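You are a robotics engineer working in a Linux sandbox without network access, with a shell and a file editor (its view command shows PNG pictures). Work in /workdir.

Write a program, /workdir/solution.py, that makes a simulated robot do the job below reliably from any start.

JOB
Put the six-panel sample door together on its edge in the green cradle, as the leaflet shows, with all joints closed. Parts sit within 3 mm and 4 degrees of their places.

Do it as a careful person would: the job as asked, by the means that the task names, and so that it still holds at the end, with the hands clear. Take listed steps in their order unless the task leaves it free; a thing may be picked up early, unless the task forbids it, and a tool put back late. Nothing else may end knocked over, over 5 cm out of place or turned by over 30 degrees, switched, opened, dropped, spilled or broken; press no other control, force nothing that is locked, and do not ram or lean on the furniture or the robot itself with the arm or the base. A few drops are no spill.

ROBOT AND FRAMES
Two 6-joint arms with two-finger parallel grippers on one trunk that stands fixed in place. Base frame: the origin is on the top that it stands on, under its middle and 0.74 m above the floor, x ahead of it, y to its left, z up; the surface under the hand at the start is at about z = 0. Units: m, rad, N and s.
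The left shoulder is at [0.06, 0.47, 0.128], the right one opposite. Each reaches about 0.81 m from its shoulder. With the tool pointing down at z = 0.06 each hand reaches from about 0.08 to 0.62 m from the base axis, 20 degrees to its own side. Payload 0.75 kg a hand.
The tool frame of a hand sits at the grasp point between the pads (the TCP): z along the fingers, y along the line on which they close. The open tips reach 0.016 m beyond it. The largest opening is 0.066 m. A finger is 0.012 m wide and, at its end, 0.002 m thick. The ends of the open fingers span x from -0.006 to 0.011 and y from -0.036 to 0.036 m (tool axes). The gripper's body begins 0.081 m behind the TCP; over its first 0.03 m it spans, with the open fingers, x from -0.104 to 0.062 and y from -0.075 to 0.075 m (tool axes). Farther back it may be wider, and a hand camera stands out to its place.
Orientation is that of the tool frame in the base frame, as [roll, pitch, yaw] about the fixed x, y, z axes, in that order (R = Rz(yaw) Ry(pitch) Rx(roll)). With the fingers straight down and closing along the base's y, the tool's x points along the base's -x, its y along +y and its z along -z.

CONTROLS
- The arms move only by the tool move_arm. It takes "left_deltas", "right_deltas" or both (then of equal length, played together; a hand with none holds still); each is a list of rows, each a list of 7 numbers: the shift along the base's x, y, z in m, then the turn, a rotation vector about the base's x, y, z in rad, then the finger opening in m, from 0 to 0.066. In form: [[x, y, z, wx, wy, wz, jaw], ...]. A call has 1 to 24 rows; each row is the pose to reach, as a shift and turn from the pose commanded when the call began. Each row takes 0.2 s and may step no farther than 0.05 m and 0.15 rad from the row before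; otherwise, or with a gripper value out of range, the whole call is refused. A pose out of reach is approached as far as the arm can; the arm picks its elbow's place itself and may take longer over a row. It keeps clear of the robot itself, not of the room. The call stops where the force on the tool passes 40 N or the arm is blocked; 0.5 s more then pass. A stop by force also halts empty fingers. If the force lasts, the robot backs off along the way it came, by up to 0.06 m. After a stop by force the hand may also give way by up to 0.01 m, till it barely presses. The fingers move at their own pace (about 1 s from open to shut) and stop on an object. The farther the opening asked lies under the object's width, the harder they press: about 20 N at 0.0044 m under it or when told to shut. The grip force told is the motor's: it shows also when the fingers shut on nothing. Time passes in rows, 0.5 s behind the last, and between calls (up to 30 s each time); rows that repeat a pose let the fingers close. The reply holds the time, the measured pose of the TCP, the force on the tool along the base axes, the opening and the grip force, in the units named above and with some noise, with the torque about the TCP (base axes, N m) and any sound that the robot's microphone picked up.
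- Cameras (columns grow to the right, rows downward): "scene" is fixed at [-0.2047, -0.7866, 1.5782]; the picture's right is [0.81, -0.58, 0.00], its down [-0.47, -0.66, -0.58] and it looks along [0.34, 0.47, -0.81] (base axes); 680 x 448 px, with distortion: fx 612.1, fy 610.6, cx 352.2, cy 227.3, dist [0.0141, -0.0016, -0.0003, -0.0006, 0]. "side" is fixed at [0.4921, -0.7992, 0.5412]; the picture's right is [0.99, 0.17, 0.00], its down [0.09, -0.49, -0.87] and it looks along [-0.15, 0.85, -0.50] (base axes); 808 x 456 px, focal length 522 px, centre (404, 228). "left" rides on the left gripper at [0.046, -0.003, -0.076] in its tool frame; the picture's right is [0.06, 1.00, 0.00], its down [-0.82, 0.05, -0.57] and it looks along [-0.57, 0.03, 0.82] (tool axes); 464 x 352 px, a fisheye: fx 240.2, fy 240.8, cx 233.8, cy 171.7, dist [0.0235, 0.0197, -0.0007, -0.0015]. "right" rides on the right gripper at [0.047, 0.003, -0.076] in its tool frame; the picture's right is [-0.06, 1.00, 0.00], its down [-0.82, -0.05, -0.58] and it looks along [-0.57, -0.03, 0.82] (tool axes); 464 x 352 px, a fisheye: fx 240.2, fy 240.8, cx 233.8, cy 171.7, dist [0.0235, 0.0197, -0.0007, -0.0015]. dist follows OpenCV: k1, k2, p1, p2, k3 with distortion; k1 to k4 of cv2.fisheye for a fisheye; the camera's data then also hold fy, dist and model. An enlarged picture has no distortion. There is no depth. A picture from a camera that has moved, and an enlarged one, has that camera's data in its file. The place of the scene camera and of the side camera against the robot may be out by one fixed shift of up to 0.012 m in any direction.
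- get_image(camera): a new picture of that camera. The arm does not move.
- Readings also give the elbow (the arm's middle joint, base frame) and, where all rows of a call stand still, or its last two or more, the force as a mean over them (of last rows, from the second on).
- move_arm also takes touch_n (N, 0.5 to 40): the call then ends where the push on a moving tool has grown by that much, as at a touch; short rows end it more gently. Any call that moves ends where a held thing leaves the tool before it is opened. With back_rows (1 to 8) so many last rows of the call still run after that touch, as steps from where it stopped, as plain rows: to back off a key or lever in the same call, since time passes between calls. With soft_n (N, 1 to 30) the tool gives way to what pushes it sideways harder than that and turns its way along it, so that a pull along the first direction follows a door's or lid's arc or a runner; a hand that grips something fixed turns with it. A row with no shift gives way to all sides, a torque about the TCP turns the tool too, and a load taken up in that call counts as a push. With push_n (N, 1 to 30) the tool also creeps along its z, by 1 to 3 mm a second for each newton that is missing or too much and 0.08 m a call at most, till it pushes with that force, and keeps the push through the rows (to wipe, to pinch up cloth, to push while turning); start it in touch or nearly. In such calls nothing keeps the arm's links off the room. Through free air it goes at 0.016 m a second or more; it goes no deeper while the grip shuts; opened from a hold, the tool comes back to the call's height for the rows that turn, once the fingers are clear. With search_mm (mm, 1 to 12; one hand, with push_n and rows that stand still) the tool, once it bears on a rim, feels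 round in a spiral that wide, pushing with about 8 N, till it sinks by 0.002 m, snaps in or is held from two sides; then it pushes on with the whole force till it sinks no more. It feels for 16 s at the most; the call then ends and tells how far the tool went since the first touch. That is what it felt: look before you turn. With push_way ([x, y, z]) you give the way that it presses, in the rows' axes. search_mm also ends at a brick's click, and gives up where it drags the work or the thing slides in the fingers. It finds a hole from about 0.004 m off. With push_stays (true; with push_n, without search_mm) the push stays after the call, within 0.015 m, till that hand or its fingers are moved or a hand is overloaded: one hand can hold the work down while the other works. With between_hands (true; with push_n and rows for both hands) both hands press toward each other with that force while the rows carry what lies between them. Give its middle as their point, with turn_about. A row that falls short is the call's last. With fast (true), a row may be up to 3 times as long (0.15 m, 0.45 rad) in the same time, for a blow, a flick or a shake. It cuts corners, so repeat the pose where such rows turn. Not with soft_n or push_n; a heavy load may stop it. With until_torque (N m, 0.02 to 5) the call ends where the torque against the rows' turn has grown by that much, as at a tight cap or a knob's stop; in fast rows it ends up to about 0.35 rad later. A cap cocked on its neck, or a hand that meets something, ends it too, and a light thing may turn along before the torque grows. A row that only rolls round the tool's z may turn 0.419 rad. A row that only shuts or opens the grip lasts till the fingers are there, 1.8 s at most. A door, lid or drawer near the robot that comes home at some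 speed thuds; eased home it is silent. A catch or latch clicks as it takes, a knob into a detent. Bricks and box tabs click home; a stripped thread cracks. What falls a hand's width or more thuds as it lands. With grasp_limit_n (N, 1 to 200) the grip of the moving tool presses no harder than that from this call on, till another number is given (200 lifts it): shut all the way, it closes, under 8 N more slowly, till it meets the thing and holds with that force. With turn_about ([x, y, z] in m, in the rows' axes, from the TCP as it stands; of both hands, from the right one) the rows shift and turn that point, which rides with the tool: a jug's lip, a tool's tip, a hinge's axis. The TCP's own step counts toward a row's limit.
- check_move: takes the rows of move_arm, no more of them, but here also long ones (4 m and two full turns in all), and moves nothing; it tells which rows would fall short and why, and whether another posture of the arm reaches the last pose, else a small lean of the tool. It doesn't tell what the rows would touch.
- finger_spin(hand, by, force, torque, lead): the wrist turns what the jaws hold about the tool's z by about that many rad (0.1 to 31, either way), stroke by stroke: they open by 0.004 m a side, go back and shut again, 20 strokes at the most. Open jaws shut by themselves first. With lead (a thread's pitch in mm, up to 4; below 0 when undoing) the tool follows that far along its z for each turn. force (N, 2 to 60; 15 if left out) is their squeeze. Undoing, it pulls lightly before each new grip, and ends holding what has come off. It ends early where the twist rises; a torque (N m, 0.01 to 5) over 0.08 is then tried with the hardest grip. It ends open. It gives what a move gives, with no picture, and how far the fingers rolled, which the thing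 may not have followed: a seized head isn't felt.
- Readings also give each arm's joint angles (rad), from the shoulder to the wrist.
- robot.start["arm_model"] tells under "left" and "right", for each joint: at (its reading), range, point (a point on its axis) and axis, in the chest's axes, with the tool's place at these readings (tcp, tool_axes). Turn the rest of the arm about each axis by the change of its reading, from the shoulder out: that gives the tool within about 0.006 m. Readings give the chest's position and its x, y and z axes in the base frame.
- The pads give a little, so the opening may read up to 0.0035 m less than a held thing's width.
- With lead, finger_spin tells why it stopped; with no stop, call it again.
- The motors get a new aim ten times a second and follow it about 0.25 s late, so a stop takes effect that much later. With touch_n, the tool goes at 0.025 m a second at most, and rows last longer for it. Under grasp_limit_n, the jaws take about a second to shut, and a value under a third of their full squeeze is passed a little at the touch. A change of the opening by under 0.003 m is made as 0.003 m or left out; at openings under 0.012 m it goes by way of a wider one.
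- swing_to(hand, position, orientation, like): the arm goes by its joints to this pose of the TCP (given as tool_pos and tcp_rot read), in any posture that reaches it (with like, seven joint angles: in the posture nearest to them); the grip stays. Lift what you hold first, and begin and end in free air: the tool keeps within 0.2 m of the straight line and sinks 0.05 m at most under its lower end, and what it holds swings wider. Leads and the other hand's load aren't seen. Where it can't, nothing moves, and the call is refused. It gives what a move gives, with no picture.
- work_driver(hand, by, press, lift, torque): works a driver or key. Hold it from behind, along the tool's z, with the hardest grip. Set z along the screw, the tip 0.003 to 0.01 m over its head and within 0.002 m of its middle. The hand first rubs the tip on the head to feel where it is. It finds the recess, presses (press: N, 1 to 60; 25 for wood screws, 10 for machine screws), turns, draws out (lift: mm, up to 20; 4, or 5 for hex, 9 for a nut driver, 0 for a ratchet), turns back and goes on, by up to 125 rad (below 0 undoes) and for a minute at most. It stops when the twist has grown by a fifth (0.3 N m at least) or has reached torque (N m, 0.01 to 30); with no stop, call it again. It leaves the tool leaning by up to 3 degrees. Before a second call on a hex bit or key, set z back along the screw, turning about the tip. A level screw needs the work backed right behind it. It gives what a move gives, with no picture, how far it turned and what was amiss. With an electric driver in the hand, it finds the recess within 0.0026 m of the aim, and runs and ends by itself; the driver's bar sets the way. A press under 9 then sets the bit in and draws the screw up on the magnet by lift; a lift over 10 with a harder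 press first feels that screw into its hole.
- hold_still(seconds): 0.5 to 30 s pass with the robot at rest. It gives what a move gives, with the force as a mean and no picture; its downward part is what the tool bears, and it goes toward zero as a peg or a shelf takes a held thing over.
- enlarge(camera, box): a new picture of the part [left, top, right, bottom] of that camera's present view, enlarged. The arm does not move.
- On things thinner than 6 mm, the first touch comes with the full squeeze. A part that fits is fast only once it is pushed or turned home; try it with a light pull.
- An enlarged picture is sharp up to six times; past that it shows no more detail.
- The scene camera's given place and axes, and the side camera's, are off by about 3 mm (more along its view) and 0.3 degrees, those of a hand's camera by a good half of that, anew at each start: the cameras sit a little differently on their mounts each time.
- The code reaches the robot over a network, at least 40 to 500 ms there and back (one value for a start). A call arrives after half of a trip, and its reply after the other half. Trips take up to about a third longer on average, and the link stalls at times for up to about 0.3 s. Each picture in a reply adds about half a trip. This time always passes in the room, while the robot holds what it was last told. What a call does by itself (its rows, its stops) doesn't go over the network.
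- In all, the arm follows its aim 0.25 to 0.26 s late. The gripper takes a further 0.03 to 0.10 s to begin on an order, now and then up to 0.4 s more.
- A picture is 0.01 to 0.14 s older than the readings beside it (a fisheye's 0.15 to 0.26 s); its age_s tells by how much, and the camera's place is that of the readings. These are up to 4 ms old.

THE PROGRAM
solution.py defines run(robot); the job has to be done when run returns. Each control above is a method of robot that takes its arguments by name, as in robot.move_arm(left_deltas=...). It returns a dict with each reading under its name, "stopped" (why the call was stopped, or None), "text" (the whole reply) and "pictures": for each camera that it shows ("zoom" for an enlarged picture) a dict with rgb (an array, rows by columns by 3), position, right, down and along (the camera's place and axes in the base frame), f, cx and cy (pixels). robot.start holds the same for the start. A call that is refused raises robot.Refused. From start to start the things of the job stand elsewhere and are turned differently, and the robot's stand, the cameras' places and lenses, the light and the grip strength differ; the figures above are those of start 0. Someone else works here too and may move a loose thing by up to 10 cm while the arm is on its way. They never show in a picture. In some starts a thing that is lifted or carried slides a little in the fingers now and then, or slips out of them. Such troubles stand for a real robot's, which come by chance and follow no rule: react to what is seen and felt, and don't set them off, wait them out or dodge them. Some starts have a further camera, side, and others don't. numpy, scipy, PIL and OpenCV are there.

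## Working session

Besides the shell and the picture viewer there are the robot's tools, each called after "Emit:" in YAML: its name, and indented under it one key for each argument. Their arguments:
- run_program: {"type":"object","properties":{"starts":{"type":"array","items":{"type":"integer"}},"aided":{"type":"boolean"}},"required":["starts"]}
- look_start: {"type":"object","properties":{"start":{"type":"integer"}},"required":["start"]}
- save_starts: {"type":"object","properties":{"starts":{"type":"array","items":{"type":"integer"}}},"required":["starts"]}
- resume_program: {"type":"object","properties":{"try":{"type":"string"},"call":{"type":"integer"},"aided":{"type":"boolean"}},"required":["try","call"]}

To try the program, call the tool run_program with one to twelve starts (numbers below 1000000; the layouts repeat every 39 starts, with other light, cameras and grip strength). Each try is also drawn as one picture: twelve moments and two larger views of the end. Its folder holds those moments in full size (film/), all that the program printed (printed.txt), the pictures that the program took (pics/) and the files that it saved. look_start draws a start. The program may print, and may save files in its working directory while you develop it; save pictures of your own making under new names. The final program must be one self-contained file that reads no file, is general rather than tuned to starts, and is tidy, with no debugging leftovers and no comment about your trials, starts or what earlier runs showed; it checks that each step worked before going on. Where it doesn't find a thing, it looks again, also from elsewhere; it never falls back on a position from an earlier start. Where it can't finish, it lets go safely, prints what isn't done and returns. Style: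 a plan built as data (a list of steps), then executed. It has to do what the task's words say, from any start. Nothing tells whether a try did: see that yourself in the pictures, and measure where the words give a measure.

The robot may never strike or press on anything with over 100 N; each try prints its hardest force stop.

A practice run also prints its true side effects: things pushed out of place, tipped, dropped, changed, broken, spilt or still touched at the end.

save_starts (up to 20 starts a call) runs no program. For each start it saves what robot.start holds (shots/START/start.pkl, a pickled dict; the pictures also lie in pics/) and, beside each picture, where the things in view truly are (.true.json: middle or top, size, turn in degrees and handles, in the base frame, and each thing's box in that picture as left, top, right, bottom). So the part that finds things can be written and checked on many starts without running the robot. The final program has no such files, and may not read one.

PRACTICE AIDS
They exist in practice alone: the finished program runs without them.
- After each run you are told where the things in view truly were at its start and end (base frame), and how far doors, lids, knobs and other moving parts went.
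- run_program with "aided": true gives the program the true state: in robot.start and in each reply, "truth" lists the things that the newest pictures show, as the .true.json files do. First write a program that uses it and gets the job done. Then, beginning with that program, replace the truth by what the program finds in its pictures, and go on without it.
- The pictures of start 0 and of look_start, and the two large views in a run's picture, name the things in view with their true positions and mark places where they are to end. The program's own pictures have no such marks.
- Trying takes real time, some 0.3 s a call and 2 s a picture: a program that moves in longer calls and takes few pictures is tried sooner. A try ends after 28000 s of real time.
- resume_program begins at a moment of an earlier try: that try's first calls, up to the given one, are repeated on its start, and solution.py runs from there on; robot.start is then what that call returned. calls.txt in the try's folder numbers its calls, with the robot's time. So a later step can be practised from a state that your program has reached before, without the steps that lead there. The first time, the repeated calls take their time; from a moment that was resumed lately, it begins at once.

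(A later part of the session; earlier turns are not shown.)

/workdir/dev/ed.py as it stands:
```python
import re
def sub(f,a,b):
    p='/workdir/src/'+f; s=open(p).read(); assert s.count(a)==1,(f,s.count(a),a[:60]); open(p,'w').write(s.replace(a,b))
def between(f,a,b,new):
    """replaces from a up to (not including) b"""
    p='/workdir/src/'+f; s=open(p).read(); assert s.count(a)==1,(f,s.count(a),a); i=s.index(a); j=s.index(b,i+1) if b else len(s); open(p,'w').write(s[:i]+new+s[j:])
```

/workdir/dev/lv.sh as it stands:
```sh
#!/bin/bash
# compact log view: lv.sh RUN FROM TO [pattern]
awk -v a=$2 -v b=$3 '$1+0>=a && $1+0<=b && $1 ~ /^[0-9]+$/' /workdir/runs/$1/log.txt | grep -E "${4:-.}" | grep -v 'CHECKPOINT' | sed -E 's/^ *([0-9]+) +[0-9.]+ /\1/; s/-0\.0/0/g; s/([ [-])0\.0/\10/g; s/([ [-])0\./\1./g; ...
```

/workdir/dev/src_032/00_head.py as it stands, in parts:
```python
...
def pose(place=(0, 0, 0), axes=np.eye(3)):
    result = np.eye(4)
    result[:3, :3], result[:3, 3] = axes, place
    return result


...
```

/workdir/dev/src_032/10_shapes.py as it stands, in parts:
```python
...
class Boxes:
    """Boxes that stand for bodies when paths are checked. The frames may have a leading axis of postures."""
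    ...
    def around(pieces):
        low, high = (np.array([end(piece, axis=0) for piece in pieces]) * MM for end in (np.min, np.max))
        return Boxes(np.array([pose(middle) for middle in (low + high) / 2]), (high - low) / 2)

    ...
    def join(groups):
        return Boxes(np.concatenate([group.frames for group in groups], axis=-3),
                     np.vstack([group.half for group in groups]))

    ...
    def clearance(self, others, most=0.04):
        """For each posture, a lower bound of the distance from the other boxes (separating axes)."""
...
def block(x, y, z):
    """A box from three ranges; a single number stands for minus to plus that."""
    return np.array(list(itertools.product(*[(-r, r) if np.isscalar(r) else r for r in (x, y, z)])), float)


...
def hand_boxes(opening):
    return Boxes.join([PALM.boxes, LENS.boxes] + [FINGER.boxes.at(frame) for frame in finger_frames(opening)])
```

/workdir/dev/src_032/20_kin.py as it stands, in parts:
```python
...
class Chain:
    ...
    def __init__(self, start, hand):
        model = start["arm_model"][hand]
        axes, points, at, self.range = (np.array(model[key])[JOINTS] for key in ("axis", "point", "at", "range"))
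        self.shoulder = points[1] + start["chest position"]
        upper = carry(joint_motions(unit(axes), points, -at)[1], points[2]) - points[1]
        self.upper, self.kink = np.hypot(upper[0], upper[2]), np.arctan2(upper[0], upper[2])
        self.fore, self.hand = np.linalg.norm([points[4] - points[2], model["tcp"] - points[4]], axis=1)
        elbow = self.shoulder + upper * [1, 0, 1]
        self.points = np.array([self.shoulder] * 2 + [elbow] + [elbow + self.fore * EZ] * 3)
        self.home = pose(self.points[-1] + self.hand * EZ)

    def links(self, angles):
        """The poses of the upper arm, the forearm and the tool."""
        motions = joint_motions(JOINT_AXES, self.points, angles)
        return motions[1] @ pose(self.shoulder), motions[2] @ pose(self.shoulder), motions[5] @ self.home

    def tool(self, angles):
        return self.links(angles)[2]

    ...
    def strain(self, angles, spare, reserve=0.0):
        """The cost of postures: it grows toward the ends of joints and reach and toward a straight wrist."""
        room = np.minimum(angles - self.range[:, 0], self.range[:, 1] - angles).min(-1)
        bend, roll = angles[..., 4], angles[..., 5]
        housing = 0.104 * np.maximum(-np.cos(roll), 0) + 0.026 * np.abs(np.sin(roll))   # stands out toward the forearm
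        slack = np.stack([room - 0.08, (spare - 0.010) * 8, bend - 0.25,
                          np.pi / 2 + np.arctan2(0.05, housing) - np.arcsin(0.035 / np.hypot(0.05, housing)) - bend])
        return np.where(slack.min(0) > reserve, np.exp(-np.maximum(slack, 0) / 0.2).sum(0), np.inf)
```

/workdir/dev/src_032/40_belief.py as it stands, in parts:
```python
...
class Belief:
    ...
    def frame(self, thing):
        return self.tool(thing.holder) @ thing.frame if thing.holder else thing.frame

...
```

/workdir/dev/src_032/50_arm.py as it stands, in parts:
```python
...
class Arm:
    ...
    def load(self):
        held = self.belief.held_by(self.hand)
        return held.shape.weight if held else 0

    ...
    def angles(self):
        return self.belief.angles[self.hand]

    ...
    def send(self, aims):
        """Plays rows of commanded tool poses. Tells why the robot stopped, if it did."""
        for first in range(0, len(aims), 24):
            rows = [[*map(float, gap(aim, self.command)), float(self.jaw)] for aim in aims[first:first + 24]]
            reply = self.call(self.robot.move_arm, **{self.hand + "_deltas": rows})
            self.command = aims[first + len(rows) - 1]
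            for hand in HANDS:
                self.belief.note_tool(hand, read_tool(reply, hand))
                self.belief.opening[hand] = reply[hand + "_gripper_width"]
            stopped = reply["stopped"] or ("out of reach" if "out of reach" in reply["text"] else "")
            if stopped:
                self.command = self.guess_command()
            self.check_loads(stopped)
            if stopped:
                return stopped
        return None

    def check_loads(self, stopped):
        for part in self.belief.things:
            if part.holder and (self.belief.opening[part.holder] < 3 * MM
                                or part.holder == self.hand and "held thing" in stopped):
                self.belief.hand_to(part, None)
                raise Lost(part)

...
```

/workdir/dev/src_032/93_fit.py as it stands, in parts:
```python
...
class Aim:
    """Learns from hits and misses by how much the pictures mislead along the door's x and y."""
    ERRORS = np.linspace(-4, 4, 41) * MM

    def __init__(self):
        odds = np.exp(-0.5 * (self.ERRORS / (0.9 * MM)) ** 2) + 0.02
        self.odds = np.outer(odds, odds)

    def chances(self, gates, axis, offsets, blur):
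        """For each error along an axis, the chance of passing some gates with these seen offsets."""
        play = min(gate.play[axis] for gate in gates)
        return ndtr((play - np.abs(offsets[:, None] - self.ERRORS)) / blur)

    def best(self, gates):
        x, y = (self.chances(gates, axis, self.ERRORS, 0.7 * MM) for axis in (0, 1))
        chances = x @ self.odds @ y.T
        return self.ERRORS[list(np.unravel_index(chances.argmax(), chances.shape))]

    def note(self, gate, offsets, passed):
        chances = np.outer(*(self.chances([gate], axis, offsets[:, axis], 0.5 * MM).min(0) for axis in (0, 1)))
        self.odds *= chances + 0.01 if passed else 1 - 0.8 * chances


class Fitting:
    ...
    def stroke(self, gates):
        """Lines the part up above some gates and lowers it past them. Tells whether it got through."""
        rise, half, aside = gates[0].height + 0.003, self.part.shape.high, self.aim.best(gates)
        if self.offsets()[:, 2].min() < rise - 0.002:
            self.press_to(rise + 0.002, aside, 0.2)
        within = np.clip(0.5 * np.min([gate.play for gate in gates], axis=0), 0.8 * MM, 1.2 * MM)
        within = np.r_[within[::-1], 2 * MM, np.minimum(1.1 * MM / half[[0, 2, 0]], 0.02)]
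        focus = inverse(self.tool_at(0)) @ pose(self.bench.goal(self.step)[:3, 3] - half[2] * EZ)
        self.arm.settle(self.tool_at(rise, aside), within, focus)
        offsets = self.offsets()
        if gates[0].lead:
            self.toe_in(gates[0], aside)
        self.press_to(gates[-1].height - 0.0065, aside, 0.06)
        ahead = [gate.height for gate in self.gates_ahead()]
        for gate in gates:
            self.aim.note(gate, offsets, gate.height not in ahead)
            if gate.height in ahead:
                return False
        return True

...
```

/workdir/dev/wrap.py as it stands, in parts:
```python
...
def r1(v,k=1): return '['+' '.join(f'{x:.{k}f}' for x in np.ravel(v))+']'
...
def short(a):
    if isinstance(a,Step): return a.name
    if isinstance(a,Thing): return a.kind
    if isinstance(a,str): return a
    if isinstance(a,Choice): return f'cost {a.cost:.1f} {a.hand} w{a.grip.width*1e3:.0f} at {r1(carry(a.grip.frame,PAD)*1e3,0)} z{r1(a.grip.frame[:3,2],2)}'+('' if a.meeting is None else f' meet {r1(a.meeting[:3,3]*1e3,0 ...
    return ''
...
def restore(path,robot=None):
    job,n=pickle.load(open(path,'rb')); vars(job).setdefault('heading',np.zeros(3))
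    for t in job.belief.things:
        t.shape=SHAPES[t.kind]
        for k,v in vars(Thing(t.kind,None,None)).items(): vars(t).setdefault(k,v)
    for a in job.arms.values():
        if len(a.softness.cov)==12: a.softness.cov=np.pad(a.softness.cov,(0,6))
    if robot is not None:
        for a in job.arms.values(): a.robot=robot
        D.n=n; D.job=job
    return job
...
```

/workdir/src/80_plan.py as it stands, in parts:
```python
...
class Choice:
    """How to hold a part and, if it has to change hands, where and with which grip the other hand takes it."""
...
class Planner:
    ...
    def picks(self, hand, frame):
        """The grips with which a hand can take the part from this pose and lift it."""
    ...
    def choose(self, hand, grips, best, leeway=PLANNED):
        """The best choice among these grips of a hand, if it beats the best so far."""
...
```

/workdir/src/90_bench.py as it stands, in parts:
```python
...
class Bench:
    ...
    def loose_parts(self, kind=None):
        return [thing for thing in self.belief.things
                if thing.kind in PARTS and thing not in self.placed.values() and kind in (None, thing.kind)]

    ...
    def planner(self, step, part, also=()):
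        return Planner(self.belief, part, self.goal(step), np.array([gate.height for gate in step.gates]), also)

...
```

```bash
cd /workdir; cat > /tmp/a.py <<'E'
import sys; sys.path.insert(0,'/workdir/dev')
from wrap import *
out=pickle.load(open('/tmp/self.pkl','rb')); c=pickle.load(open('/tmp/chain.pkl','rb'))
Q=np.array([o[3] for o in out]); bad=np.array(['body' in o[5] for o in out]); up,fore,tool=c.links(Q)
print(c.range, c.shoulder, c.upper, c.fore, c.hand)
foot=FOOT.at(pose(c.shoulder))
hb=hand_boxes(0.066)
A=hb.at(tool).clearance(foot,0.15); F=FOREARM.boxes.at(fore).clearance(foot,0.15)
U=hb.at(np.linalg.inv(up)@tool).clearance(UPPER_ARM.boxes,0.15)
wr=c.tool(Q)[:,:3,3]-c.hand*tool[:,:3,2]-c.shoulder
for name,v in (('hand-foot',A),('fore-foot',F),('hand-upper',U),('elbow',-Q[:,2]),('wrist r',np.hypot(wr[:,0],wr[:,1])),('wrist d',np.linalg.norm(wr,axis=1))):
    print(name,'bad',r1([v[bad].min(),v[bad].max()],3),'good lowest',r1(np.sort(v[~bad])[[0,3,10,30,100,300]],3))
i=np.flatnonzero(bad)[::4]
for k in i: print(out[k][:2],r1(wr[k]*1e3,0),r1([A[k],F[k],U[k]],3),r1(tool[k,:3,0],2),r1(tool[k,:3,1],2))
for k in np.argsort(np.where(bad,9,A))[:14]: print('ok',out[k][:3],r1(wr[k]*1e3,0),r1([A[k],F[k],U[k]],3),r1(Q[k],2))
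E
python /tmp/a.py
```

```text
[[-3.05  3.05]
 [-1.82  1.22]
 [ 0.03  3.11]
 [-3.05  3.05]
 [-1.83  2.2 ]
 [-3.05  3.05]] [0.06 0.47 0.13] 0.30592106760757365 0.29999768332438836 0.1997517208937135
hand-foot bad [0.015 0.026] good lowest [0.008 0.009 0.011 0.017 0.028 0.049]
fore-foot bad [0.053 0.085] good lowest [0.053 0.058 0.065 0.073 0.104 0.136]
hand-upper bad [0.090 0.109] good lowest [0.077 0.090 0.095 0.101 0.110 0.141]
elbow bad [-2.809 -2.706] good lowest [-2.809 -2.798 -2.772 -2.749 -2.648 -2.496]
wrist r bad [0.144 0.173] good lowest [0.013 0.035 0.085 0.119 0.166 0.203]
wrist d bad [0.158 0.188] good lowest [0.158 0.161 0.169 0.176 0.205 0.248]
('033_start53', 627) [126 -82 63] [0.019 0.057 0.090] [-0.20 -0.52 -0.83] [-0.96 0.28 0.06]
('033_start53', 721) [126 -71 71] [0.019 0.057 0.092] [-0.18 -0.57 -0.80] [-0.96 0.27 0.02]
('033_start53', 779) [151 -70 87] [0.026 0.085 0.103] [0.04 -0.71 -0.70] [-0.99 0.04 -0.10]
('033_start74', 662) [153 -74 40] [0.022 0.067 0.107] [-0.15 -0.53 -0.83] [-0.97 0.24 0.03]
('033_start74', 688) [147 -80 36] [0.017 0.063 0.107] [-0.17 -0.51 -0.84] [-0.97 0.26 0.04]
('033_start74', 734) [150 -86 34] [0.020 0.068 0.105] [-0.16 -0.50 -0.85] [-0.97 0.24 0.04]
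('033_start74', 763) [155 -63 40] [0.023 0.067 0.109] [-0.17 -0.55 -0.82] [-0.97 0.24 0.03]
ok ('025_start19', 220, 'left') [181 -168 66] [0.008 0.131 0.150] [-0.75 0.00 2.47 -0.37 1.15 -0.45]
ok ('025_start19', 218, 'left') [181 -168 66] [0.008 0.131 0.150] [-0.75 -0.00 2.47 -0.38 1.15 -0.45]
ok ('033_start88', 784, 'right') [145 135 117] [0.009 0.119 0.104] [0.75 -0.32 2.56 -0.21 1.17 2.53]
ok ('033_start88', 786, 'right') [145 135 117] [0.009 0.119 0.104] [0.75 -0.32 2.56 -0.21 1.17 2.53]
ok ('023_start10', 720, 'right') [153 134 115] [0.009 0.121 0.106] [0.72 -0.29 2.55 -0.18 1.17 2.50]
ok ('023_start10', 722, 'right') [153 134 115] [0.009 0.121 0.106] [0.72 -0.29 2.55 -0.18 1.17 2.50]
ok ('032_start49', 760, 'right') [149 138 115] [0.009 0.121 0.105] [0.75 -0.29 2.55 -0.20 1.17 2.53]
ok ('032_start49', 758, 'right') [149 137 115] [0.009 0.120 0.105] [0.75 -0.29 2.55 -0.20 1.17 2.53]
ok ('033_start53', 214, 'left') [171 -118 89] [0.010 0.112 0.137] [-0.61 -0.19 2.57 -0.12 0.90 -0.60]
ok ('033_start53', 216, 'left') [170 -119 89] [0.010 0.112 0.137] [-0.61 -0.19 2.57 -0.12 0.90 -0.60]
ok ('025_start20', 370, 'right') [113 -35 156] [0.011 0.111 0.101] [-0.30 -0.76 2.68 0.58 1.27 -1.87]
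ok ('025_start20', 371, 'right') [113 -34 156] [0.011 0.111 0.101] [-0.29 -0.76 2.68 0.57 1.27 -1.86]
ok ('025_start20', 373, 'right') [113 -34 156] [0.011 0.111 0.101] [-0.30 -0.76 2.68 0.57 1.27 -1.86]
ok ('025_start20', 374, 'right') [118 -15 126] [0.011 0.089 0.112] [-0.13 -0.69 2.76 0.62 1.04 -1.78]
```

```bash
cd /workdir; cat >> /tmp/a.py <<'E'
print()
for nm,b in (('t60',block(60,60,(-50,40))),('t70',block(70,70,(-50,50))),('t75',block(75,75,(-50,60))),('pt',block(.1,.1,(-50,0))),('pt2',block(.1,.1,.1))):
    v=hb.at(tool).clearance(Boxes.around([b]).at(pose(c.shoulder)),0.15)
    print(nm,'bad',r1([v[bad].min(),v[bad].max()],3),'good',r1(np.sort(v[~bad])[[0,3,10,30,100,300]],3),'good below 5mm',(v[~bad]<.005).sum(),sorted({out[k][0] for k in np.flatnonzero((v<.005)&~bad)}))
E
python /tmp/a.py | tail -5
```

```text
t60 bad [0.006 0.033] good [-0.005 -0.004 0.005 0.013 0.028 0.059] good below 5mm 12 ['025_start20', '025_start9', '031_start34']
t70 bad [-0.004 0.023] good [-0.015 -0.014 -0.007 0.003 0.016 0.047] good below 5mm 35 ['025_start20', '025_start24', '025_start28', '025_start9', '031_start32', '031_start34', '032_start49', '033_start53', '033_start74', '033_start88']
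t75 bad [-0.009 0.018] good [-0.025 -0.020 -0.013 -0.005 0.009 0.041] good below 5mm 74 ['023_start10', '025_start19', '025_start20', '025_start23', '025_start24', '025_start28', '025_start9', '031_start32', '031_start34', '032_start47', '032_start49', '033_start53', '033_start54', '033_start74', '033_start88']
pt bad [0.066 0.093] good [0.051 0.059 0.066 0.081 0.093 0.129] good below 5mm 0 []
pt2 bad [0.066 0.097] good [0.051 0.059 0.066 0.081 0.094 0.130] good below 5mm 0 []
```

```bash
cd /workdir; python - <<'E'
import sys; sys.path.insert(0,'dev')
from ed import *
sub('20_kin.py','''        self.home = pose(self.points[-1] + self.hand * EZ)
''','''        self.home = pose(self.points[-1] + self.hand * EZ)
        self.shunned = []       # postures in which the arm has been stopped
''')
between('20_kin.py','''        """The cost of postures: it grows''',None,'''        """The cost of postures: it grows toward the ends of joints and reach, a straight wrist and the arm's foot."""
        room = np.minimum(angles - self.range[:, 0], self.range[:, 1] - angles).min(-1)
        bend, roll = angles[..., 4], angles[..., 5]
        housing = 0.104 * np.maximum(-np.cos(roll), 0) + 0.026 * np.abs(np.sin(roll))   # stands out toward the forearm
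        folded = np.pi / 2 + np.arctan2(0.05, housing) - np.arcsin(0.035 / np.hypot(0.05, housing))
        out, up = (self.upper * part(angles[..., 1] + self.kink) + self.fore * part(angles[..., 1] + angles[..., 2])
                   for part in (np.sin, np.cos))        # the wrist from the shoulder
        slack = np.stack([room - 0.08, (spare - 0.010) * 8, bend - 0.25, folded - bend,
                          np.maximum(out - 0.185, up - 0.09) * 12])
        shunned = sum(5 * np.exp(-((angles - posture) ** 2).sum(-1) / 0.2) for posture in self.shunned)
        return np.where(slack.min(0) > reserve, np.exp(-np.maximum(slack, 0) / 0.2).sum(0) + shunned, np.inf)
''')
sub('50_arm.py','''            self.check_loads(stopped)
            if stopped:
                return stopped''','''            self.check_loads(stopped)
            if stopped:
                self.chain.shunned.append(self.angles)
                return stopped''')
E
sed -i "s/; vars(job).setdefault('heading',np.zeros(3))/&; [vars(c).setdefault('shunned',[]) for c in job.belief.chain.values()]/" dev/wrap.py
cat > /tmp/b.py <<'E'
import sys; sys.path.insert(0,'/workdir/dev')
from wrap import *
for ck in sys.argv[1:]:
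    job=restore(f'/workdir/runs/{ck}.pkl'); step=PLAN[len(job.placed)]
    for part in job.loose_parts(step.kind):
        P=job.planner(step,part); print(ck,part.kind,r1(part.frame[:3,3]*1e3,0),r1(part.frame[2,:3],2))
        for h in HANDS:
            g=P.picks(h,part.frame); c=P.choose(h,g,Choice(np.inf)); print('   ',h,len(g),c.hand and short(c))
E
python /tmp/b.py 033_start53/ck/11 033_start74/ck/11 033_start52/ck/11 033_start52/ck/12 033_start88/ck/12 032_start49/ck/12; W=150 bash dev/lv.sh 033_start52 558 680 'LOST|FOUND|shove|CAUGHT|pick|!!|hand_over'
```

```text
033_start53/ck/11 large panel [261 -314 42] [0.01 0.02 1.00]
    left 0 None
    right 353 cost 6.6 right w14 at [-18 0 5] z[0.00 0.00 -1.00] meet [246 -60 181] next w14 at [18 0 -4] z[-0.34 0.00 0.94]
033_start53/ck/11 large panel [219 -290 41] [-0.02 0.00 -1.00]
    left 0 None
    right 304 cost 6.2 right w14 at [18 0 -5] z[0.00 0.00 1.00] meet [258 -74 185] next w14 at [-18 0 5] z[0.34 0.00 -0.94]
033_start74/ck/11 large panel [262 -330 42] [0.00 -0.04 1.00]
    left 0 None
    right 361 cost 5.4 right w14 at [18 0 -5] z[-0.64 0.00 -0.77] meet [239 -20 112] next w14 at [-18 0 5] z[0.34 0.00 -0.94]
033_start74/ck/11 large panel [493 -323 42] [0.00 0.00 1.00]
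    left 0 None
    right 404 cost 5.9 right w14 at [-18 0 5] z[0.64 0.00 -0.77] meet [201 -61 137] next w14 at [18 -0 -4] z[0.34 0.00 0.94]
033_start52/ck/11 large panel [582 -302 42] [0.00 0.00 1.00]
    left 0 None
    right 376 cost 7.6 right w14 at [-18 0 5] z[0.64 0.00 -0.77] meet [299 52 137] next w14 at [18 -0 0] z[-0.34 0.00 -0.94]
033_start52/ck/11 large panel [535 -314 42] [0.00 0.01 1.00]
    left 0 None
    right 460 cost 6.6 right w14 at [-18 0 5] z[0.00 0.00 -1.00] meet [188 47 187] next w14 at [18 0 -4] z[-0.34 0.00 0.94]
033_start52/ck/12 small panel [627 -288 42] [0.00 0.01 1.00]
    left 0 None
    right 0 None
033_start88/ck/12 small panel [200 -390 42] [0.02 -0.01 1.00]
    left 0 None
    right 411 cost 1.3 right w14 at [-6 0 5] z[-0.34 0.00 -0.94]
032_start49/ck/12 small panel [195 -391 42] [-0.01 0.01 1.00]
    left 0 None
    right 420 cost 1.5 right w14 at [-6 0 5] z[-0.34 0.00 -0.94]
558pick large panel cost 7.6 right w14 at [36 0 5] z[.34 00 -.94] meet [238 60 171] next w14 at [-18 -0 -0] z[.17 00 .98]
572hand_over large panel cost 5.4 right w14 at [35 0 3] z[.33 00 -.95] meet [209 -76 174] next w14 at [-18 -0 -4] z[.34 00 .94]
618shove small panel
625LOST small panel [628 -408 42]
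639FOUND small panel [637 -357 42] up [02 01 -1.00]
639shove small panel
646LOST small panel [637 -477 42]
660FOUND small panel [640 -455 8] up [00 1.00 01]
660pick small panel cost 11.1 right w64 at [-24 6 0] z[.34 -.94 00] meet [244 -35 154] next w14 at [6 0 -9] z[-.64 00 .77]
679hand_over small panel cost 7.6 right w64 at [-24 6 0] z[.33 -.94 01] meet [270 -77 233] next w14 at [6 -0 5] z[-.64 00 -.77]
```

```bash
cd /workdir; W=135 bash dev/lv.sh 033_start41 335 446 'stroke|settle|push|hand_over|approach|seated' | head -70
```

```text
340 settle 1 .9 [2.6 -4.0 .4 .2 .3 .6] -> [.3 -1.4 .5 .3 .2 .6]
341 push r lag [.9 -.3 -2.2 -.2 0 .2] F [.3 -1.1 -.6] 
344 settle 2 2.1 [.4 0 -2.0 0 .5 .8] -> [1.1 -.2 -2.9 -.3 .6 .5]
347 push l lag [-1.3 1.1 -.6 .1 .3 -.1] F [-.7 1.9 -1.6] 
349approach
357stroke [20, 13] aim [0 0]
360settle 3 2.2 [.6 .1 5.3 .3 -.3 .6] -> [.7 2.0 .6 .8 -.2 .2]
361push r lag [2.2 1.9 6.0 1.4 -.7 0] F [-1.0 1.0 3.4] off [-3.0 2.1 12.5 .6 1.4 0]
363stroked False [-3.4 1.7 12.7 -3.4 1.8 12.3]
363stroke [13] aim [-.2 .2]
364push r lag [1.0 .5 -1.6 .3 .1 0] F [.6 -.8 -.9] off [-.9 1.0 16.4 -.1 .3 0]
368settle 2 .9 [.6 1.2 .3 .3 .2 0] -> [.8 -.1 .9 .4 0 .3]
369push r lag [2.0 1.5 6.2 1.3 -.3 -.3] F [-1.6 -1.1 6.7] off [-2.7 2.1 12.6 .3 1.3 -.3]
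371stroked False [-2.7 2.2 12.5 -2.7 1.9 12.3]
372push r lag [-.2 1.1 -1.8 .2 .1 .3] F [0 .7 -.1] off [-3.4 1.6 24.3 -.2 .6 -.1]
374stroke [20, 13] aim [-.4 .2]
377settle 3 2.5 [1.2 3.9 1.4 .5 .1 -.3] -> [-1.8 -1.0 -2.6 0 .3 .3]
378push r lag [1.1 4.1 13.0 2.1 -.5 -.2] F [0 .5 8.7] off [-6.0 1.3 19.3 .3 2.1 -.2]
380stroked False [-2.3 -.4 19.0 -2.3 -.5 20.0]
380stroke [20, 13] aim [-.6 .4]
381push r lag [-.2 .7 -1.2 .5 .1 .3] F [-.1 .7 -.6] off [-1.5 -.3 23.8 -.2 .4 .3]
386settle 3 1.7 [-.5 2.4 1.0 .8 0 .6] -> [1.0 1.2 .1 .6 -.3 .3]
387push r lag [.6 1.0 6.3 1.2 -.2 0] F [-1.5 .5 3.2] off [-2.3 .8 12.7 .1 1.2 0]
389stroked False [-3.2 1.4 12.6 -3.2 1.4 12.1]
390push r lag [-1.1 .2 -1.5 .1 .2 .3] F [-.8 -.5 -1.0] off [-2.3 -.6 24.8 .2 .7 .2]
392stroke [20, 13] aim [-.4 .8]
393settle 1 .9 [-.7 3.2 1.9 .8 -.4 .2] -> [.3 -.7 -1.1 .3 0 0]
394push r lag [1.4 1.1 6.1 1.1 -.2 -.2] F [-1.1 -2.1 6.1] off [-2.2 2.1 12.6 .1 1.1 -.2]
396stroked False [-2.3 2.3 12.4 -2.3 2.2 12.2]
396stroke [13] aim [-.4 .8]
397push r lag [.4 .7 -1.3 .1 0 .1] F [.8 .5 -.7] off [-1.1 1.0 16.7 0 .1 .2]
400settle 1 .6 [.5 1.0 .3 .1 -.1 .1] -> [.1 .5 .3 .1 -.1 .2]
401push r lag [1.1 2.0 5.7 1.1 -.2 0] F [-.1 .6 3.8] off [-3.2 1.8 12.2 .1 1.1 0]
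403stroked False [-3.3 1.9 12.3 -3.3 1.9 12.0]
404push r lag [-1.4 .3 -1.1 .1 .2 .4] F [-1.2 -.7 -1.5] off [-2.9 0 25.1 -.2 .4 .4]
406stroke [20, 13] aim [-.4 .8]
409settle 3 1.4 [-.8 3.5 2.1 .5 .1 .3] -> [1.1 .6 .3 .3 -.2 0]
410push r lag [.8 1.0 5.6 .9 -.6 0] F [-.1 .5 2.9] off [-2.0 1.7 12.2 .5 .9 0]
412stroked False [-2.8 2.3 12.3 -2.8 2.3 11.9]
412stroke [13] aim [-.4 1.0]
413push r lag [-.4 .4 -.7 .3 -.2 .2] F [0 -.1 -.8] off [-.9 .4 17.3 .1 .3 .3]
416settle 1 .5 [-.3 1.1 1.2 .3 -.1 .2] -> [-.3 .2 -.7 .2 .1 .1]
417push r lag [.8 1.5 6.0 .9 -.4 0] F [-2.3 .7 3.7] off [-2.6 1.8 12.5 .3 .9 0]
419stroked False [-2.6 2.1 12.4 -2.6 2.1 12.2]
420push r lag [-.4 0 -2.3 .1 .2 .1] F [-.4 -1.1 -1.4] off [-2.1 1.0 23.9 0 .3 .1]
423push r lag [-.4 -.2 -1.7 .1 .2 -.1] F [-.3 .1 -1.8] off [-2.0 .4 48.5 -.1 .4 0]
426approach
435stroke [20, 13] aim [0 0]
436settle 1 .2 [-1.4 -.1 7.2 .2 0 0] -> [-.1 .1 .3 .2 0 .1]
437push r lag [.3 .1 .1 .2 -.3 .1] F [.1 -.1 -2.0] off [-.2 .2 6.7 .2 .2 .1]
439stroked True [.2 .8 6.4 .2 .8 6.5]
440push r lag [.8 .6 3.6 .6 -.3 .1] F [-1.0 .4 1.6] off [-.8 1.6 -.4 .2 .6 .1]
444 push r lag [.4 .3 -1.0 .1 0 .2] F [-.4 .3 -1.2] 
445is_seated end rail left
```

```bash
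cd /workdir; python - <<'E'
import re,glob,collections
H=collections.defaultdict(list)
for f in sorted(glob.glob('runs/03[23]*/log.txt')):
    step=None; last=None
    L=open(f).read().splitlines()
    for i,l in enumerate(L):
        m=re.search(r'STEP (\d+)',l)
        if m: step=int(m[1])
        m=re.search(r'\*.* off \[(\S+) (\S+) (\S+)',l)
        if m: last=float(m[3])
        if re.search(r'\d let_go',l) and last is not None: H[step].append(f"{last:.0f}{'T' if 'thud' in ' '.join(L[i:i+3]) else ''}")
for k in sorted(H): print(k,' '.join(H[k]))
E
W=150 bash dev/lv.sh 033_start54 123 152 'LOST|FOUND|shove|CAUGHT|pick|!!|put_down|push|make_room'; W=150 bash dev/lv.sh 033_start54 152 172 'LOST|FOUND';  W=150 bash dev/lv.sh 033_start79 119 165 'LOST|FOUND|CAUGHT|pick|!!|put_down'; W=150 bash dev/lv.sh 033_start80 773 818 'LOST|FOUND|CAUGHT|pick|!!|put_down|see|find_in'
```

```text
0 1 8 1 0 1 1 13 1 0 0 1 1 1 0 1 0 1 0 1 7 1 8
1 -0 0 -0 -1 0 -0 0 0 -0 -0 -0 0 -0 0 -0 0 0 0 -0 -0 -0 -0
2 0 0 -0 0 -0 -0 0 0 0 -0 -0 -0 0 -0 -0 -0 0 0 -0 -0 0 0
3 0 0 0 0 0 -0 0 1 0 0 0 0 0 -0 0 0 0 0 0 0 0 0
4 -0 1 -0 -0 0 0 0 0 -0 0 -0 0 -0 0 -1 0 1 -0 0 -0 0 0
5 39 33 52 41 32 29 36 43 52 28 35 24 36 36 26 36 44 33 33 31 33 25
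6 91 88 77 92T 84 81 82 79 84 74 86T 81T 88 90T 84 85T 71 83 92 88 90 72
7 49 40 28 48 47 47 49 28 39 32 32 27 24 36 38 36 28 36 36 37 36 36
8 -1 -1 12 -1 -1 -1 -0 7 16 -0 -1 15 -1 -0 -1 -1 8 -0 -1 -1 -0 -0
9 43 41 46 42 42 41 38 25 43 25 43 46 38 42 43 38 46 40 45 38 38 42
10 -1 -1 -0 -1 -0 10 -1 -1 -1 -0 -1 -2 -0 -1 -0 -1 -0 -1 -0 -0 -1
11 29 20 29 30 31 31 11 29 6 32 20 29 -1 7 28 24 30 33 23 33 12
12 20 7 12 16 17 15 8 6 -1 21 6 13 26 17 11 10 17 16 20 4 -2
13 -1 -1 1 2 -1 -2 -1 -1 4 1 -1 1 5 -2 -1 -1 -0 -1 5 -1 -1
14 -1 -1 -0 -1 -1 -0 -0 -1 -1 -0 -1 -1 0 -0 -0 -0 -0 -1 -1 -0 0
123make_room left end rail
123 pick short muntin cost .4 left w20 at [0 0 0] z[-.17 00 -.98]
132 push l lag [.1 .3 -1.1 .1 -.1 .1] F [-.3 1.2 -1.2] 
135 push l lag [1.9 -1.0 1.0 -.2 -.4 .1] F [1.5 -2.0 .9] 
136 put_down short muntin
140 push l lag [.5 1.3 .2 .1 0 .1] F [.2 0 -.7] 
142 push l lag [-.9 1.5 -.6 -.1 .3 .1] F [-.4 0 -.5] 
150CAUGHT left end rail: the end rail is not where it was
150LOST end rail [312 280 10]
164FOUND end rail [258 298 10] up [00 1.00 00]
119 pick long muntin cost .5 left w20 at [0 0 4] z[00 00 -1.00]
132 put_down long muntin
139CAUGHT left end rail: the middle rail is not where it was
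139LOST middle rail [361 351 10]
153FOUND middle rail [432 358 10] up [02 1.00 00]
162pick end rail cost .7 left w36 at [0 -3 0] z[00 .98 -.17]
773 see l dT [.3 .1] off [1.0 .2 -1.5 -.7 -.5 -.3]
773pick large panel cost .5 right w14 at [-18 0 0] z[-.64 00 -.77]
777 see r dT [.8 .2] 
780 see r dT [.3 .2] 
783 see r dT [.5 .2] 
787 see r *largep:0 dT [.5 0] slip [0 0 0 0 0 0] 
787 TROUBLE in pick the large panel is not where it was
787CAUGHT upper right panel: the large panel is not where it was
787LOST large panel [251 -288 85]
787 find_in_hand large panel
792 see l *largep:8 dT [.2 .1] slip [1.2 .1 .9 .2 0 .5] 
792 see r *largep:9 dT [.4 .1] slip [-.5 -.2 -.5 0 .1 -.3] 
795 see r *largep:9 dT [.3 .1] slip [.6 -.1 .1 -.3 .9 -.5] off [-3.6 -1.8 107.5 .6 1.0 .4]
797 see l *largep:9 dT [.2 .1] slip [-.6 0 -.9 -.2 -.9 0] off [-2.1 -1.4 108.3 .8 .1 .3]
798 see r *largep:9 dT [.7 .1] slip [.9 -.1 .1 -.1 -.2 -.1] off [-2.3 -1.5 108.4 1.0 0 .2]
800 see l *largep:9 dT [.2 .1] slip [-.1 0 0 0 .1 0] off [-.5 -.3 85.3 -.1 .2 .2]
801 see r dT [.3 .1] slip [-.3 0 -.2 0 0 0] off [-.5 -.3 85.3 -.1 .2 .1]
804see l *largep:9 dT [.2 .1] slip [0 .1 0 .1 .1 -.1] off [-.2 1.1 74.4 .2 .2 .3]
805see r *largep:9 dT [.3 .2] slip [-.1 0 -.2 .1 -.1 0] off [-.2 1.3 74.3 .3 .2 .2]
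810see l *largep:8 dT [.4 0] slip [-.3 .1 .2 .3 .1 .2] off [.4 .2 49.9 -.6 .1 .3]
811see r *largep:9 dT [.4 .2] slip [.1 0 -.4 -.2 .1 0] off [.4 .1 50.0 -.6 .1 .3]
813see l *largep:8 dT [.6 .1] slip [-.4 -.2 .3 -.4 -.9 .4] off [1.1 -.4 -.8 .2 -.7 -.8]
814see r dT [.5 .1] slip [.3 .2 -.2 0 -.1 0] off [1.0 -.9 -.6 .3 -.7 -.9]
818 see l dT [.2 .1] off [0 -.4 -.5 .7 .5 .8]
818pick stile cost 7.2 left w32 at [-15 -3 0] z[.17 .98 00] meet [271 -5 209] next w20 at [30 0 -5] z[-.64 00 .77]
```

```bash
cd /workdir; python - <<'E'
import sys; sys.path.insert(0,'dev')
from ed import *
sub('93_fit.py','''    """Learns from hits and misses by how much the pictures mislead along the door's x and y."""''','''    """Learns from hits and misses by how much the pictures mislead and the arm drifts along the door's x and y."""''')
sub('93_fit.py','''        self.odds = np.outer(odds, odds)
''','''        self.odds, self.drift = np.outer(odds, odds), np.zeros(2)
''')
sub('93_fit.py','''        return self.ERRORS[list(np.unravel_index(chances.argmax(), chances.shape))]

    def note(self, gate, offsets, passed):
        chances = np.outer(*(self.chances([gate], axis, offsets[:, axis], 0.5 * MM).min(0) for axis in (0, 1)))
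        self.odds *= chances + 0.01 if passed else 1 - 0.8 * chances
''','''        return self.ERRORS[list(np.unravel_index(chances.argmax(), chances.shape))] - self.drift

    def note(self, gate, before, after, passed):
        """Takes in the offsets seen before and after a stroke."""
        offsets = before if passed else (before + after) / 2
        chances = np.outer(*(self.chances([gate], axis, offsets[:, axis], 0.5 * MM).min(0) for axis in (0, 1)))
        self.odds *= chances + 0.01 if passed else 1 - 0.8 * chances
        if not passed:
            self.drift = np.clip(0.6 * self.drift + 0.4 * (after - before)[:, :2].mean(0), -1.6 * MM, 1.6 * MM)
''')
sub('93_fit.py','''        offsets = self.offsets()
        if gates[0].lead:''','''        before = self.offsets()
        if gates[0].lead:''')
sub('93_fit.py','''            self.aim.note(gate, offsets, gate.height not in ahead)
            if gate.height in ahead:
                return False
        return True''','''            self.aim.note(gate, before, self.offsets(), gate.height not in ahead)
            if gate.height in ahead:
                return False
        self.aim.drift *= 0.5
        return True''')
E
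awk 'length>120 {print FILENAME":"FNR": "$0}' src/*.py
```

```text
src/50_arm.py:124:         rows = np.vstack([rows, [aims[-1]] * 3, path[-1] + sag[-1]])    # at last the joints relax, or they would creep on
src/50_arm.py:165:             reluctance = np.diag(self.softness.at(self.angles, self.load)[1] / 1e-4 / size)        # sticky joints are moved least
src/70_search.py:215:         reach = int(np.linalg.norm(np.abs(around.frames[:, :2, 3]) + around.half.max(1)[:, None], axis=1).max() / CELL) + 2
src/70_search.py:361:         kinds = [kind for kind in MADE_OF[wood] if self.belief.count(kind, lambda thing: not thing.is_loose) < STOCK[kind]]
src/70_search.py:363:                    for roll in (0, 90)[:1 + (family(kind) == "muntin")]]        # its outline is much the same either way
src/80_plan.py:83:     return pose([*frame[:2, 3], shape.high[axis]], turn(unit(np.cross(up, EZ)) * np.arccos(min(up[2], 1))) @ frame[:3, :3])
src/80_plan.py:160:         """For each grip the least cost of fitting the part, the half turn that gives it, and the height to let go at."""
src/80_plan.py:168:         return np.argsort(costs - 0.6 * self.belief.random.gumbel(size=len(costs)))[:min(count, np.isfinite(costs).sum())]
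src/80_plan.py:178:         twins = [np.rec.fromarrays([turned @ grips.frame, grips.width, grips.cost], GRIP) for turned in alike(self.part.kind)]
src/80_plan.py:182:         """Some of the giver's grips, the cost of each hand-over to the others and of all after it, and the part's poses."""
src/80_plan.py:193:             strain = sum(self.belief.solve(hand, drawn_back(tools, back), PLANNED.joints)[1] for back in (0, BACK + 0.02))
src/80_plan.py:237:         depths = part.shape.high / np.abs(along) + np.outer(aside, across @ part.frame[:3, :3] / along)     # of its faces
src/80_plan.py:272:                 push = min((push for push in pushes if push.far <= stops[end]), key=lambda push: push.cost - 150 * push.far)
src/80_plan.py:275:                 cost = (0.3 * push.cost + ease - 60 * room[end] + 15 * abs(reach - 0.42) + 25 * stops[end] - 15 * push.far
src/93_fit.py:97:         self.arm.slide(shifted(self.arm.tool, max(self.top + height - self.offsets()[:, 2].min(), 0) * EZ), 0.2, free=False)
src/95_job.py:72:             points = min(points, key=lambda corners: np.linalg.norm(corners.mean(0) - bench.belief.chain[hand].shoulder))
```

```bash
cd /workdir && ls && ls dev src && wc -l src/*.py && cat dev/steps.txt dev/drops.txt && awk 'length>120 {print FILENAME":"FNR": "$0}' src/*.py
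```

```text
dev
pics
runs
shots
solution.py
src
start0
dev:
__pycache__
b0.pkl
b1.pkl
base.py
belief0.py
beliefs
bundle.py
bundle2.py
calib.py
cradle_fit.py
driver.py
drops.txt
ed.py
fake.py
kinfit.py
lib.py
lv.sh
mont.py
names.py
ortho.py
ov.py
plan_map.py
pm.py
resume.txt
sag.py
single_024.py
single_033.py
src_025
src_032
stats.py
steps.txt
sub.py
sysid.py
t_alley.py
t_backlash.py
t_chart.py
t_colour.py
t_ends.py
t_fric.py
t_fric2.py
t_plan.py
t_room.py
t_search.py
t_see.py
t_self.py
t_shove.py
t_slid.py
t_stray.py
t_sup.py
t_survey.py
t_trace.py
t_wobble.py
top.py
truth0.json
wrap.py

src:
00_head.py
10_shapes.py
20_kin.py
30_edges.py
40_belief.py
50_arm.py
60_space.py
70_search.py
80_plan.py
85_steps.py
90_bench.py
91_find.py
92_take.py
93_fit.py
95_job.py
   120 src/00_head.py
   225 src/10_shapes.py
    89 src/20_kin.py
   203 src/30_edges.py
   312 src/40_belief.py
   183 src/50_arm.py
   113 src/60_space.py
   387 src/70_search.py
   279 src/80_plan.py
    53 src/85_steps.py
   134 src/90_bench.py
   153 src/91_find.py
   204 src/92_take.py
   192 src/93_fit.py
   106 src/95_job.py
  2753 total
15
dict(seed=1,p=[0]*15)
src/50_arm.py:124:         rows = np.vstack([rows, [aims[-1]] * 3, path[-1] + sag[-1]])    # at last the joints relax, or they would creep on
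src/50_arm.py:165:             reluctance = np.diag(self.softness.at(self.angles, self.load)[1] / 1e-4 / size)        # sticky joints are moved least
src/70_search.py:215:         reach = int(np.linalg.norm(np.abs(around.frames[:, :2, 3]) + around.half.max(1)[:, None], axis=1).max() / CELL) + 2
src/70_search.py:361:         kinds = [kind for kind in MADE_OF[wood] if self.belief.count(kind, lambda thing: not thing.is_loose) < STOCK[kind]]
src/70_search.py:363:                    for roll in (0, 90)[:1 + (family(kind) == "muntin")]]        # its outline is much the same either way
src/80_plan.py:83:     return pose([*frame[:2, 3], shape.high[axis]], turn(unit(np.cross(up, EZ)) * np.arccos(min(up[2], 1))) @ frame[:3, :3])
src/80_plan.py:160:         """For each grip the least cost of fitting the part, the half turn that gives it, and the height to let go at."""
src/80_plan.py:168:         return np.argsort(costs - 0.6 * self.belief.random.gumbel(size=len(costs)))[:min(count, np.isfinite(costs).sum())]
src/80_plan.py:178:         twins = [np.rec.fromarrays([turned @ grips.frame, grips.width, grips.cost], GRIP) for turned in alike(self.part.kind)]
src/80_plan.py:182:         """Some of the giver's grips, the cost of each hand-over to the others and of all after it, and the part's poses."""
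src/80_plan.py:193:             strain = sum(self.belief.solve(hand, drawn_back(tools, back), PLANNED.joints)[1] for back in (0, BACK + 0.02))
src/80_plan.py:237:         depths = part.shape.high / np.abs(along) + np.outer(aside, across @ part.frame[:3, :3] / along)     # of its faces
src/80_plan.py:272:                 push = min((push for push in pushes if push.far <= stops[end]), key=lambda push: push.cost - 150 * push.far)
src/80_plan.py:275:                 cost = (0.3 * push.cost + ease - 60 * room[end] + 15 * abs(reach - 0.42) + 25 * stops[end] - 15 * push.far
src/93_fit.py:97:         self.arm.slide(shifted(self.arm.tool, max(self.top + height - self.offsets()[:, 2].min(), 0) * EZ), 0.2, free=False)
src/95_job.py:72:             points = min(points, key=lambda corners: np.linalg.norm(corners.mean(0) - bench.belief.chain[hand].shoulder))
```

```bash
cd /workdir && cat dev/lib.py dev/driver.py dev/ed.py dev/top.py dev/lv.sh; ls runs 2>/dev/null | tail; df -h /workdir | tail -1
```

```text
import glob,os,sys,types
def source(upto='99'):
    return ''.join(open(f).read() for f in sorted(glob.glob('/workdir/src/*.py')) if os.path.basename(f)[:2]<=upto)
def load(path=None):
    m=types.ModuleType('door'); sys.modules['door']=m
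    for f in sorted(glob.glob((path or '/workdir/src')+'/*.py')): exec(compile(open(f).read(),f,'exec'),m.__dict__)
    return m
import sys; sys.path.insert(0,'/workdir/dev')
from wrap import *
def run(robot):
    job,tag=begin(robot); tag=[int(x) for x in (tag or '0').rstrip('x').split('_')]
    cfg=eval(open('/workdir/dev/drops.txt').read()); D.rng=np.random.default_rng([cfg['seed'],int(abs(robot.start['left_tool_pos'][0])*1e4),int(abs(robot.start['right_tool_pos'][1])*1e4)])
    D.drops=[s.name for s,p in zip(PLAN,cfg['p']) if D.rng.random()<p]
    try:
        if len(tag)>1:
            D.step=PLAN[tag[0]]
            try: door.relocate(job,D.step,job.belief.things[tag[1]])
            except Trouble as e: log('CAUGHT',e)
        for i in range(tag[0],min(15,tag[0]+int(open('/workdir/dev/steps.txt').read()))):
            checkpoint(job,i); D.step=PLAN[i]; log('STEP',i,PLAN[i].name); carry_out(job,PLAN[i])
        if len(job.placed)==15: checkpoint(job,15); print('doubtful',door.check_door(job))
    except Exception as e:
        log(traceback.format_exc()); print('ERR',getattr(D,'step',None) and D.step.name,repr(e)[:200]); checkpoint(job,f'{len(job.placed)}_fail'.replace('_fail','x'))
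    try: clear_away(job)
    except Exception as e: log(traceback.format_exc()); print('ERR clearing',repr(e)[:200])
    print('calls',D.n,'real',round(time.time()-D.t0),'cpu',round(time.process_time()))
import re
def sub(f,a,b):
    p='/workdir/src/'+f; s=open(p).read(); assert s.count(a)==1,(f,s.count(a),a[:60]); open(p,'w').write(s.replace(a,b))
def between(f,a,b,new):
    """replaces from a up to (not including) b"""
    p='/workdir/src/'+f; s=open(p).read(); assert s.count(a)==1,(f,s.count(a),a); i=s.index(a); j=s.index(b,i+1) if b else len(s); open(p,'w').write(s[:i]+new+s[j:])
# one line a step: calls, hand-overs, strokes and troubles
import sys,re,glob
for d in sorted(glob.glob(f'/workdir/runs/{sys.argv[1]}')):
    out=[]; 
    for l in open(d+'/log.txt'):
        m=re.match(r' *(\d+) +[\d.]+ +(.*)',l)
        if not m: continue
        n,t=m.groups()
        if t.startswith('STEP'): out.append(f' |{t.split()[1]}@{n} ')
        elif t.startswith('pick'): out.append('P'+re.search('(left|right) w',t).group(1)[0])
        elif t.startswith('hand_over'): out.append('H')
        elif t.startswith('stroke '): out.append('.')
        elif t.startswith('relocate'): out.append('R')
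        elif t.startswith('survey'): out.append('S')
        elif t.startswith('shove'): out.append('V')
        elif t.startswith('straddle'): out.append('w')
        elif t.startswith('put_down'): out.append('D')
        elif t.startswith('press_down'): out.append(f'<press@{n}>')
        elif t.startswith('!!'): out.append(f'<{"drop" if "TEST" in t else "DROP" if "held thing" in t else t[3:50]}@{n}>')
        elif t.startswith('CAUGHT'):
            w=t.split(': ',1)[-1]; w='lost '+w.split(' is ')[0][2:] if 'not where' in w else 'nogo' if 'not go in' in w else 'nopick' if 'lies so' in w else 'nohold' if 'not held' in w else w[:30]
            if out[-1]!=f'<{w}@{n}>': out.append(f'<{w}@{n}>')
        elif t=='-> False': out.append(f'<unseated@{n}>')
    print(d.split('/')[-1],''.join(out),'end@'+n)
#!/bin/bash
# compact log view: lv.sh RUN FROM TO [pattern]
awk -v a=$2 -v b=$3 '$1+0>=a && $1+0<=b && $1 ~ /^[0-9]+$/' /workdir/runs/$1/log.txt | grep -E "${4:-.}" | grep -v 'CHECKPOINT' | sed -E 's/^ *([0-9]+) +[0-9.]+ /\1/; s/-0\.0/0/g; s/([ [-])0\.0/\10/g; s/([ [-])0\./\1./g; s/  +/ /g' | cut -c1-${W:-150}
033_start41
033_start52
033_start53
033_start54
033_start55
033_start56
033_start74
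033_start79
033_start80
033_start88
/dev/vda        252G   15G   67G  19% /
```

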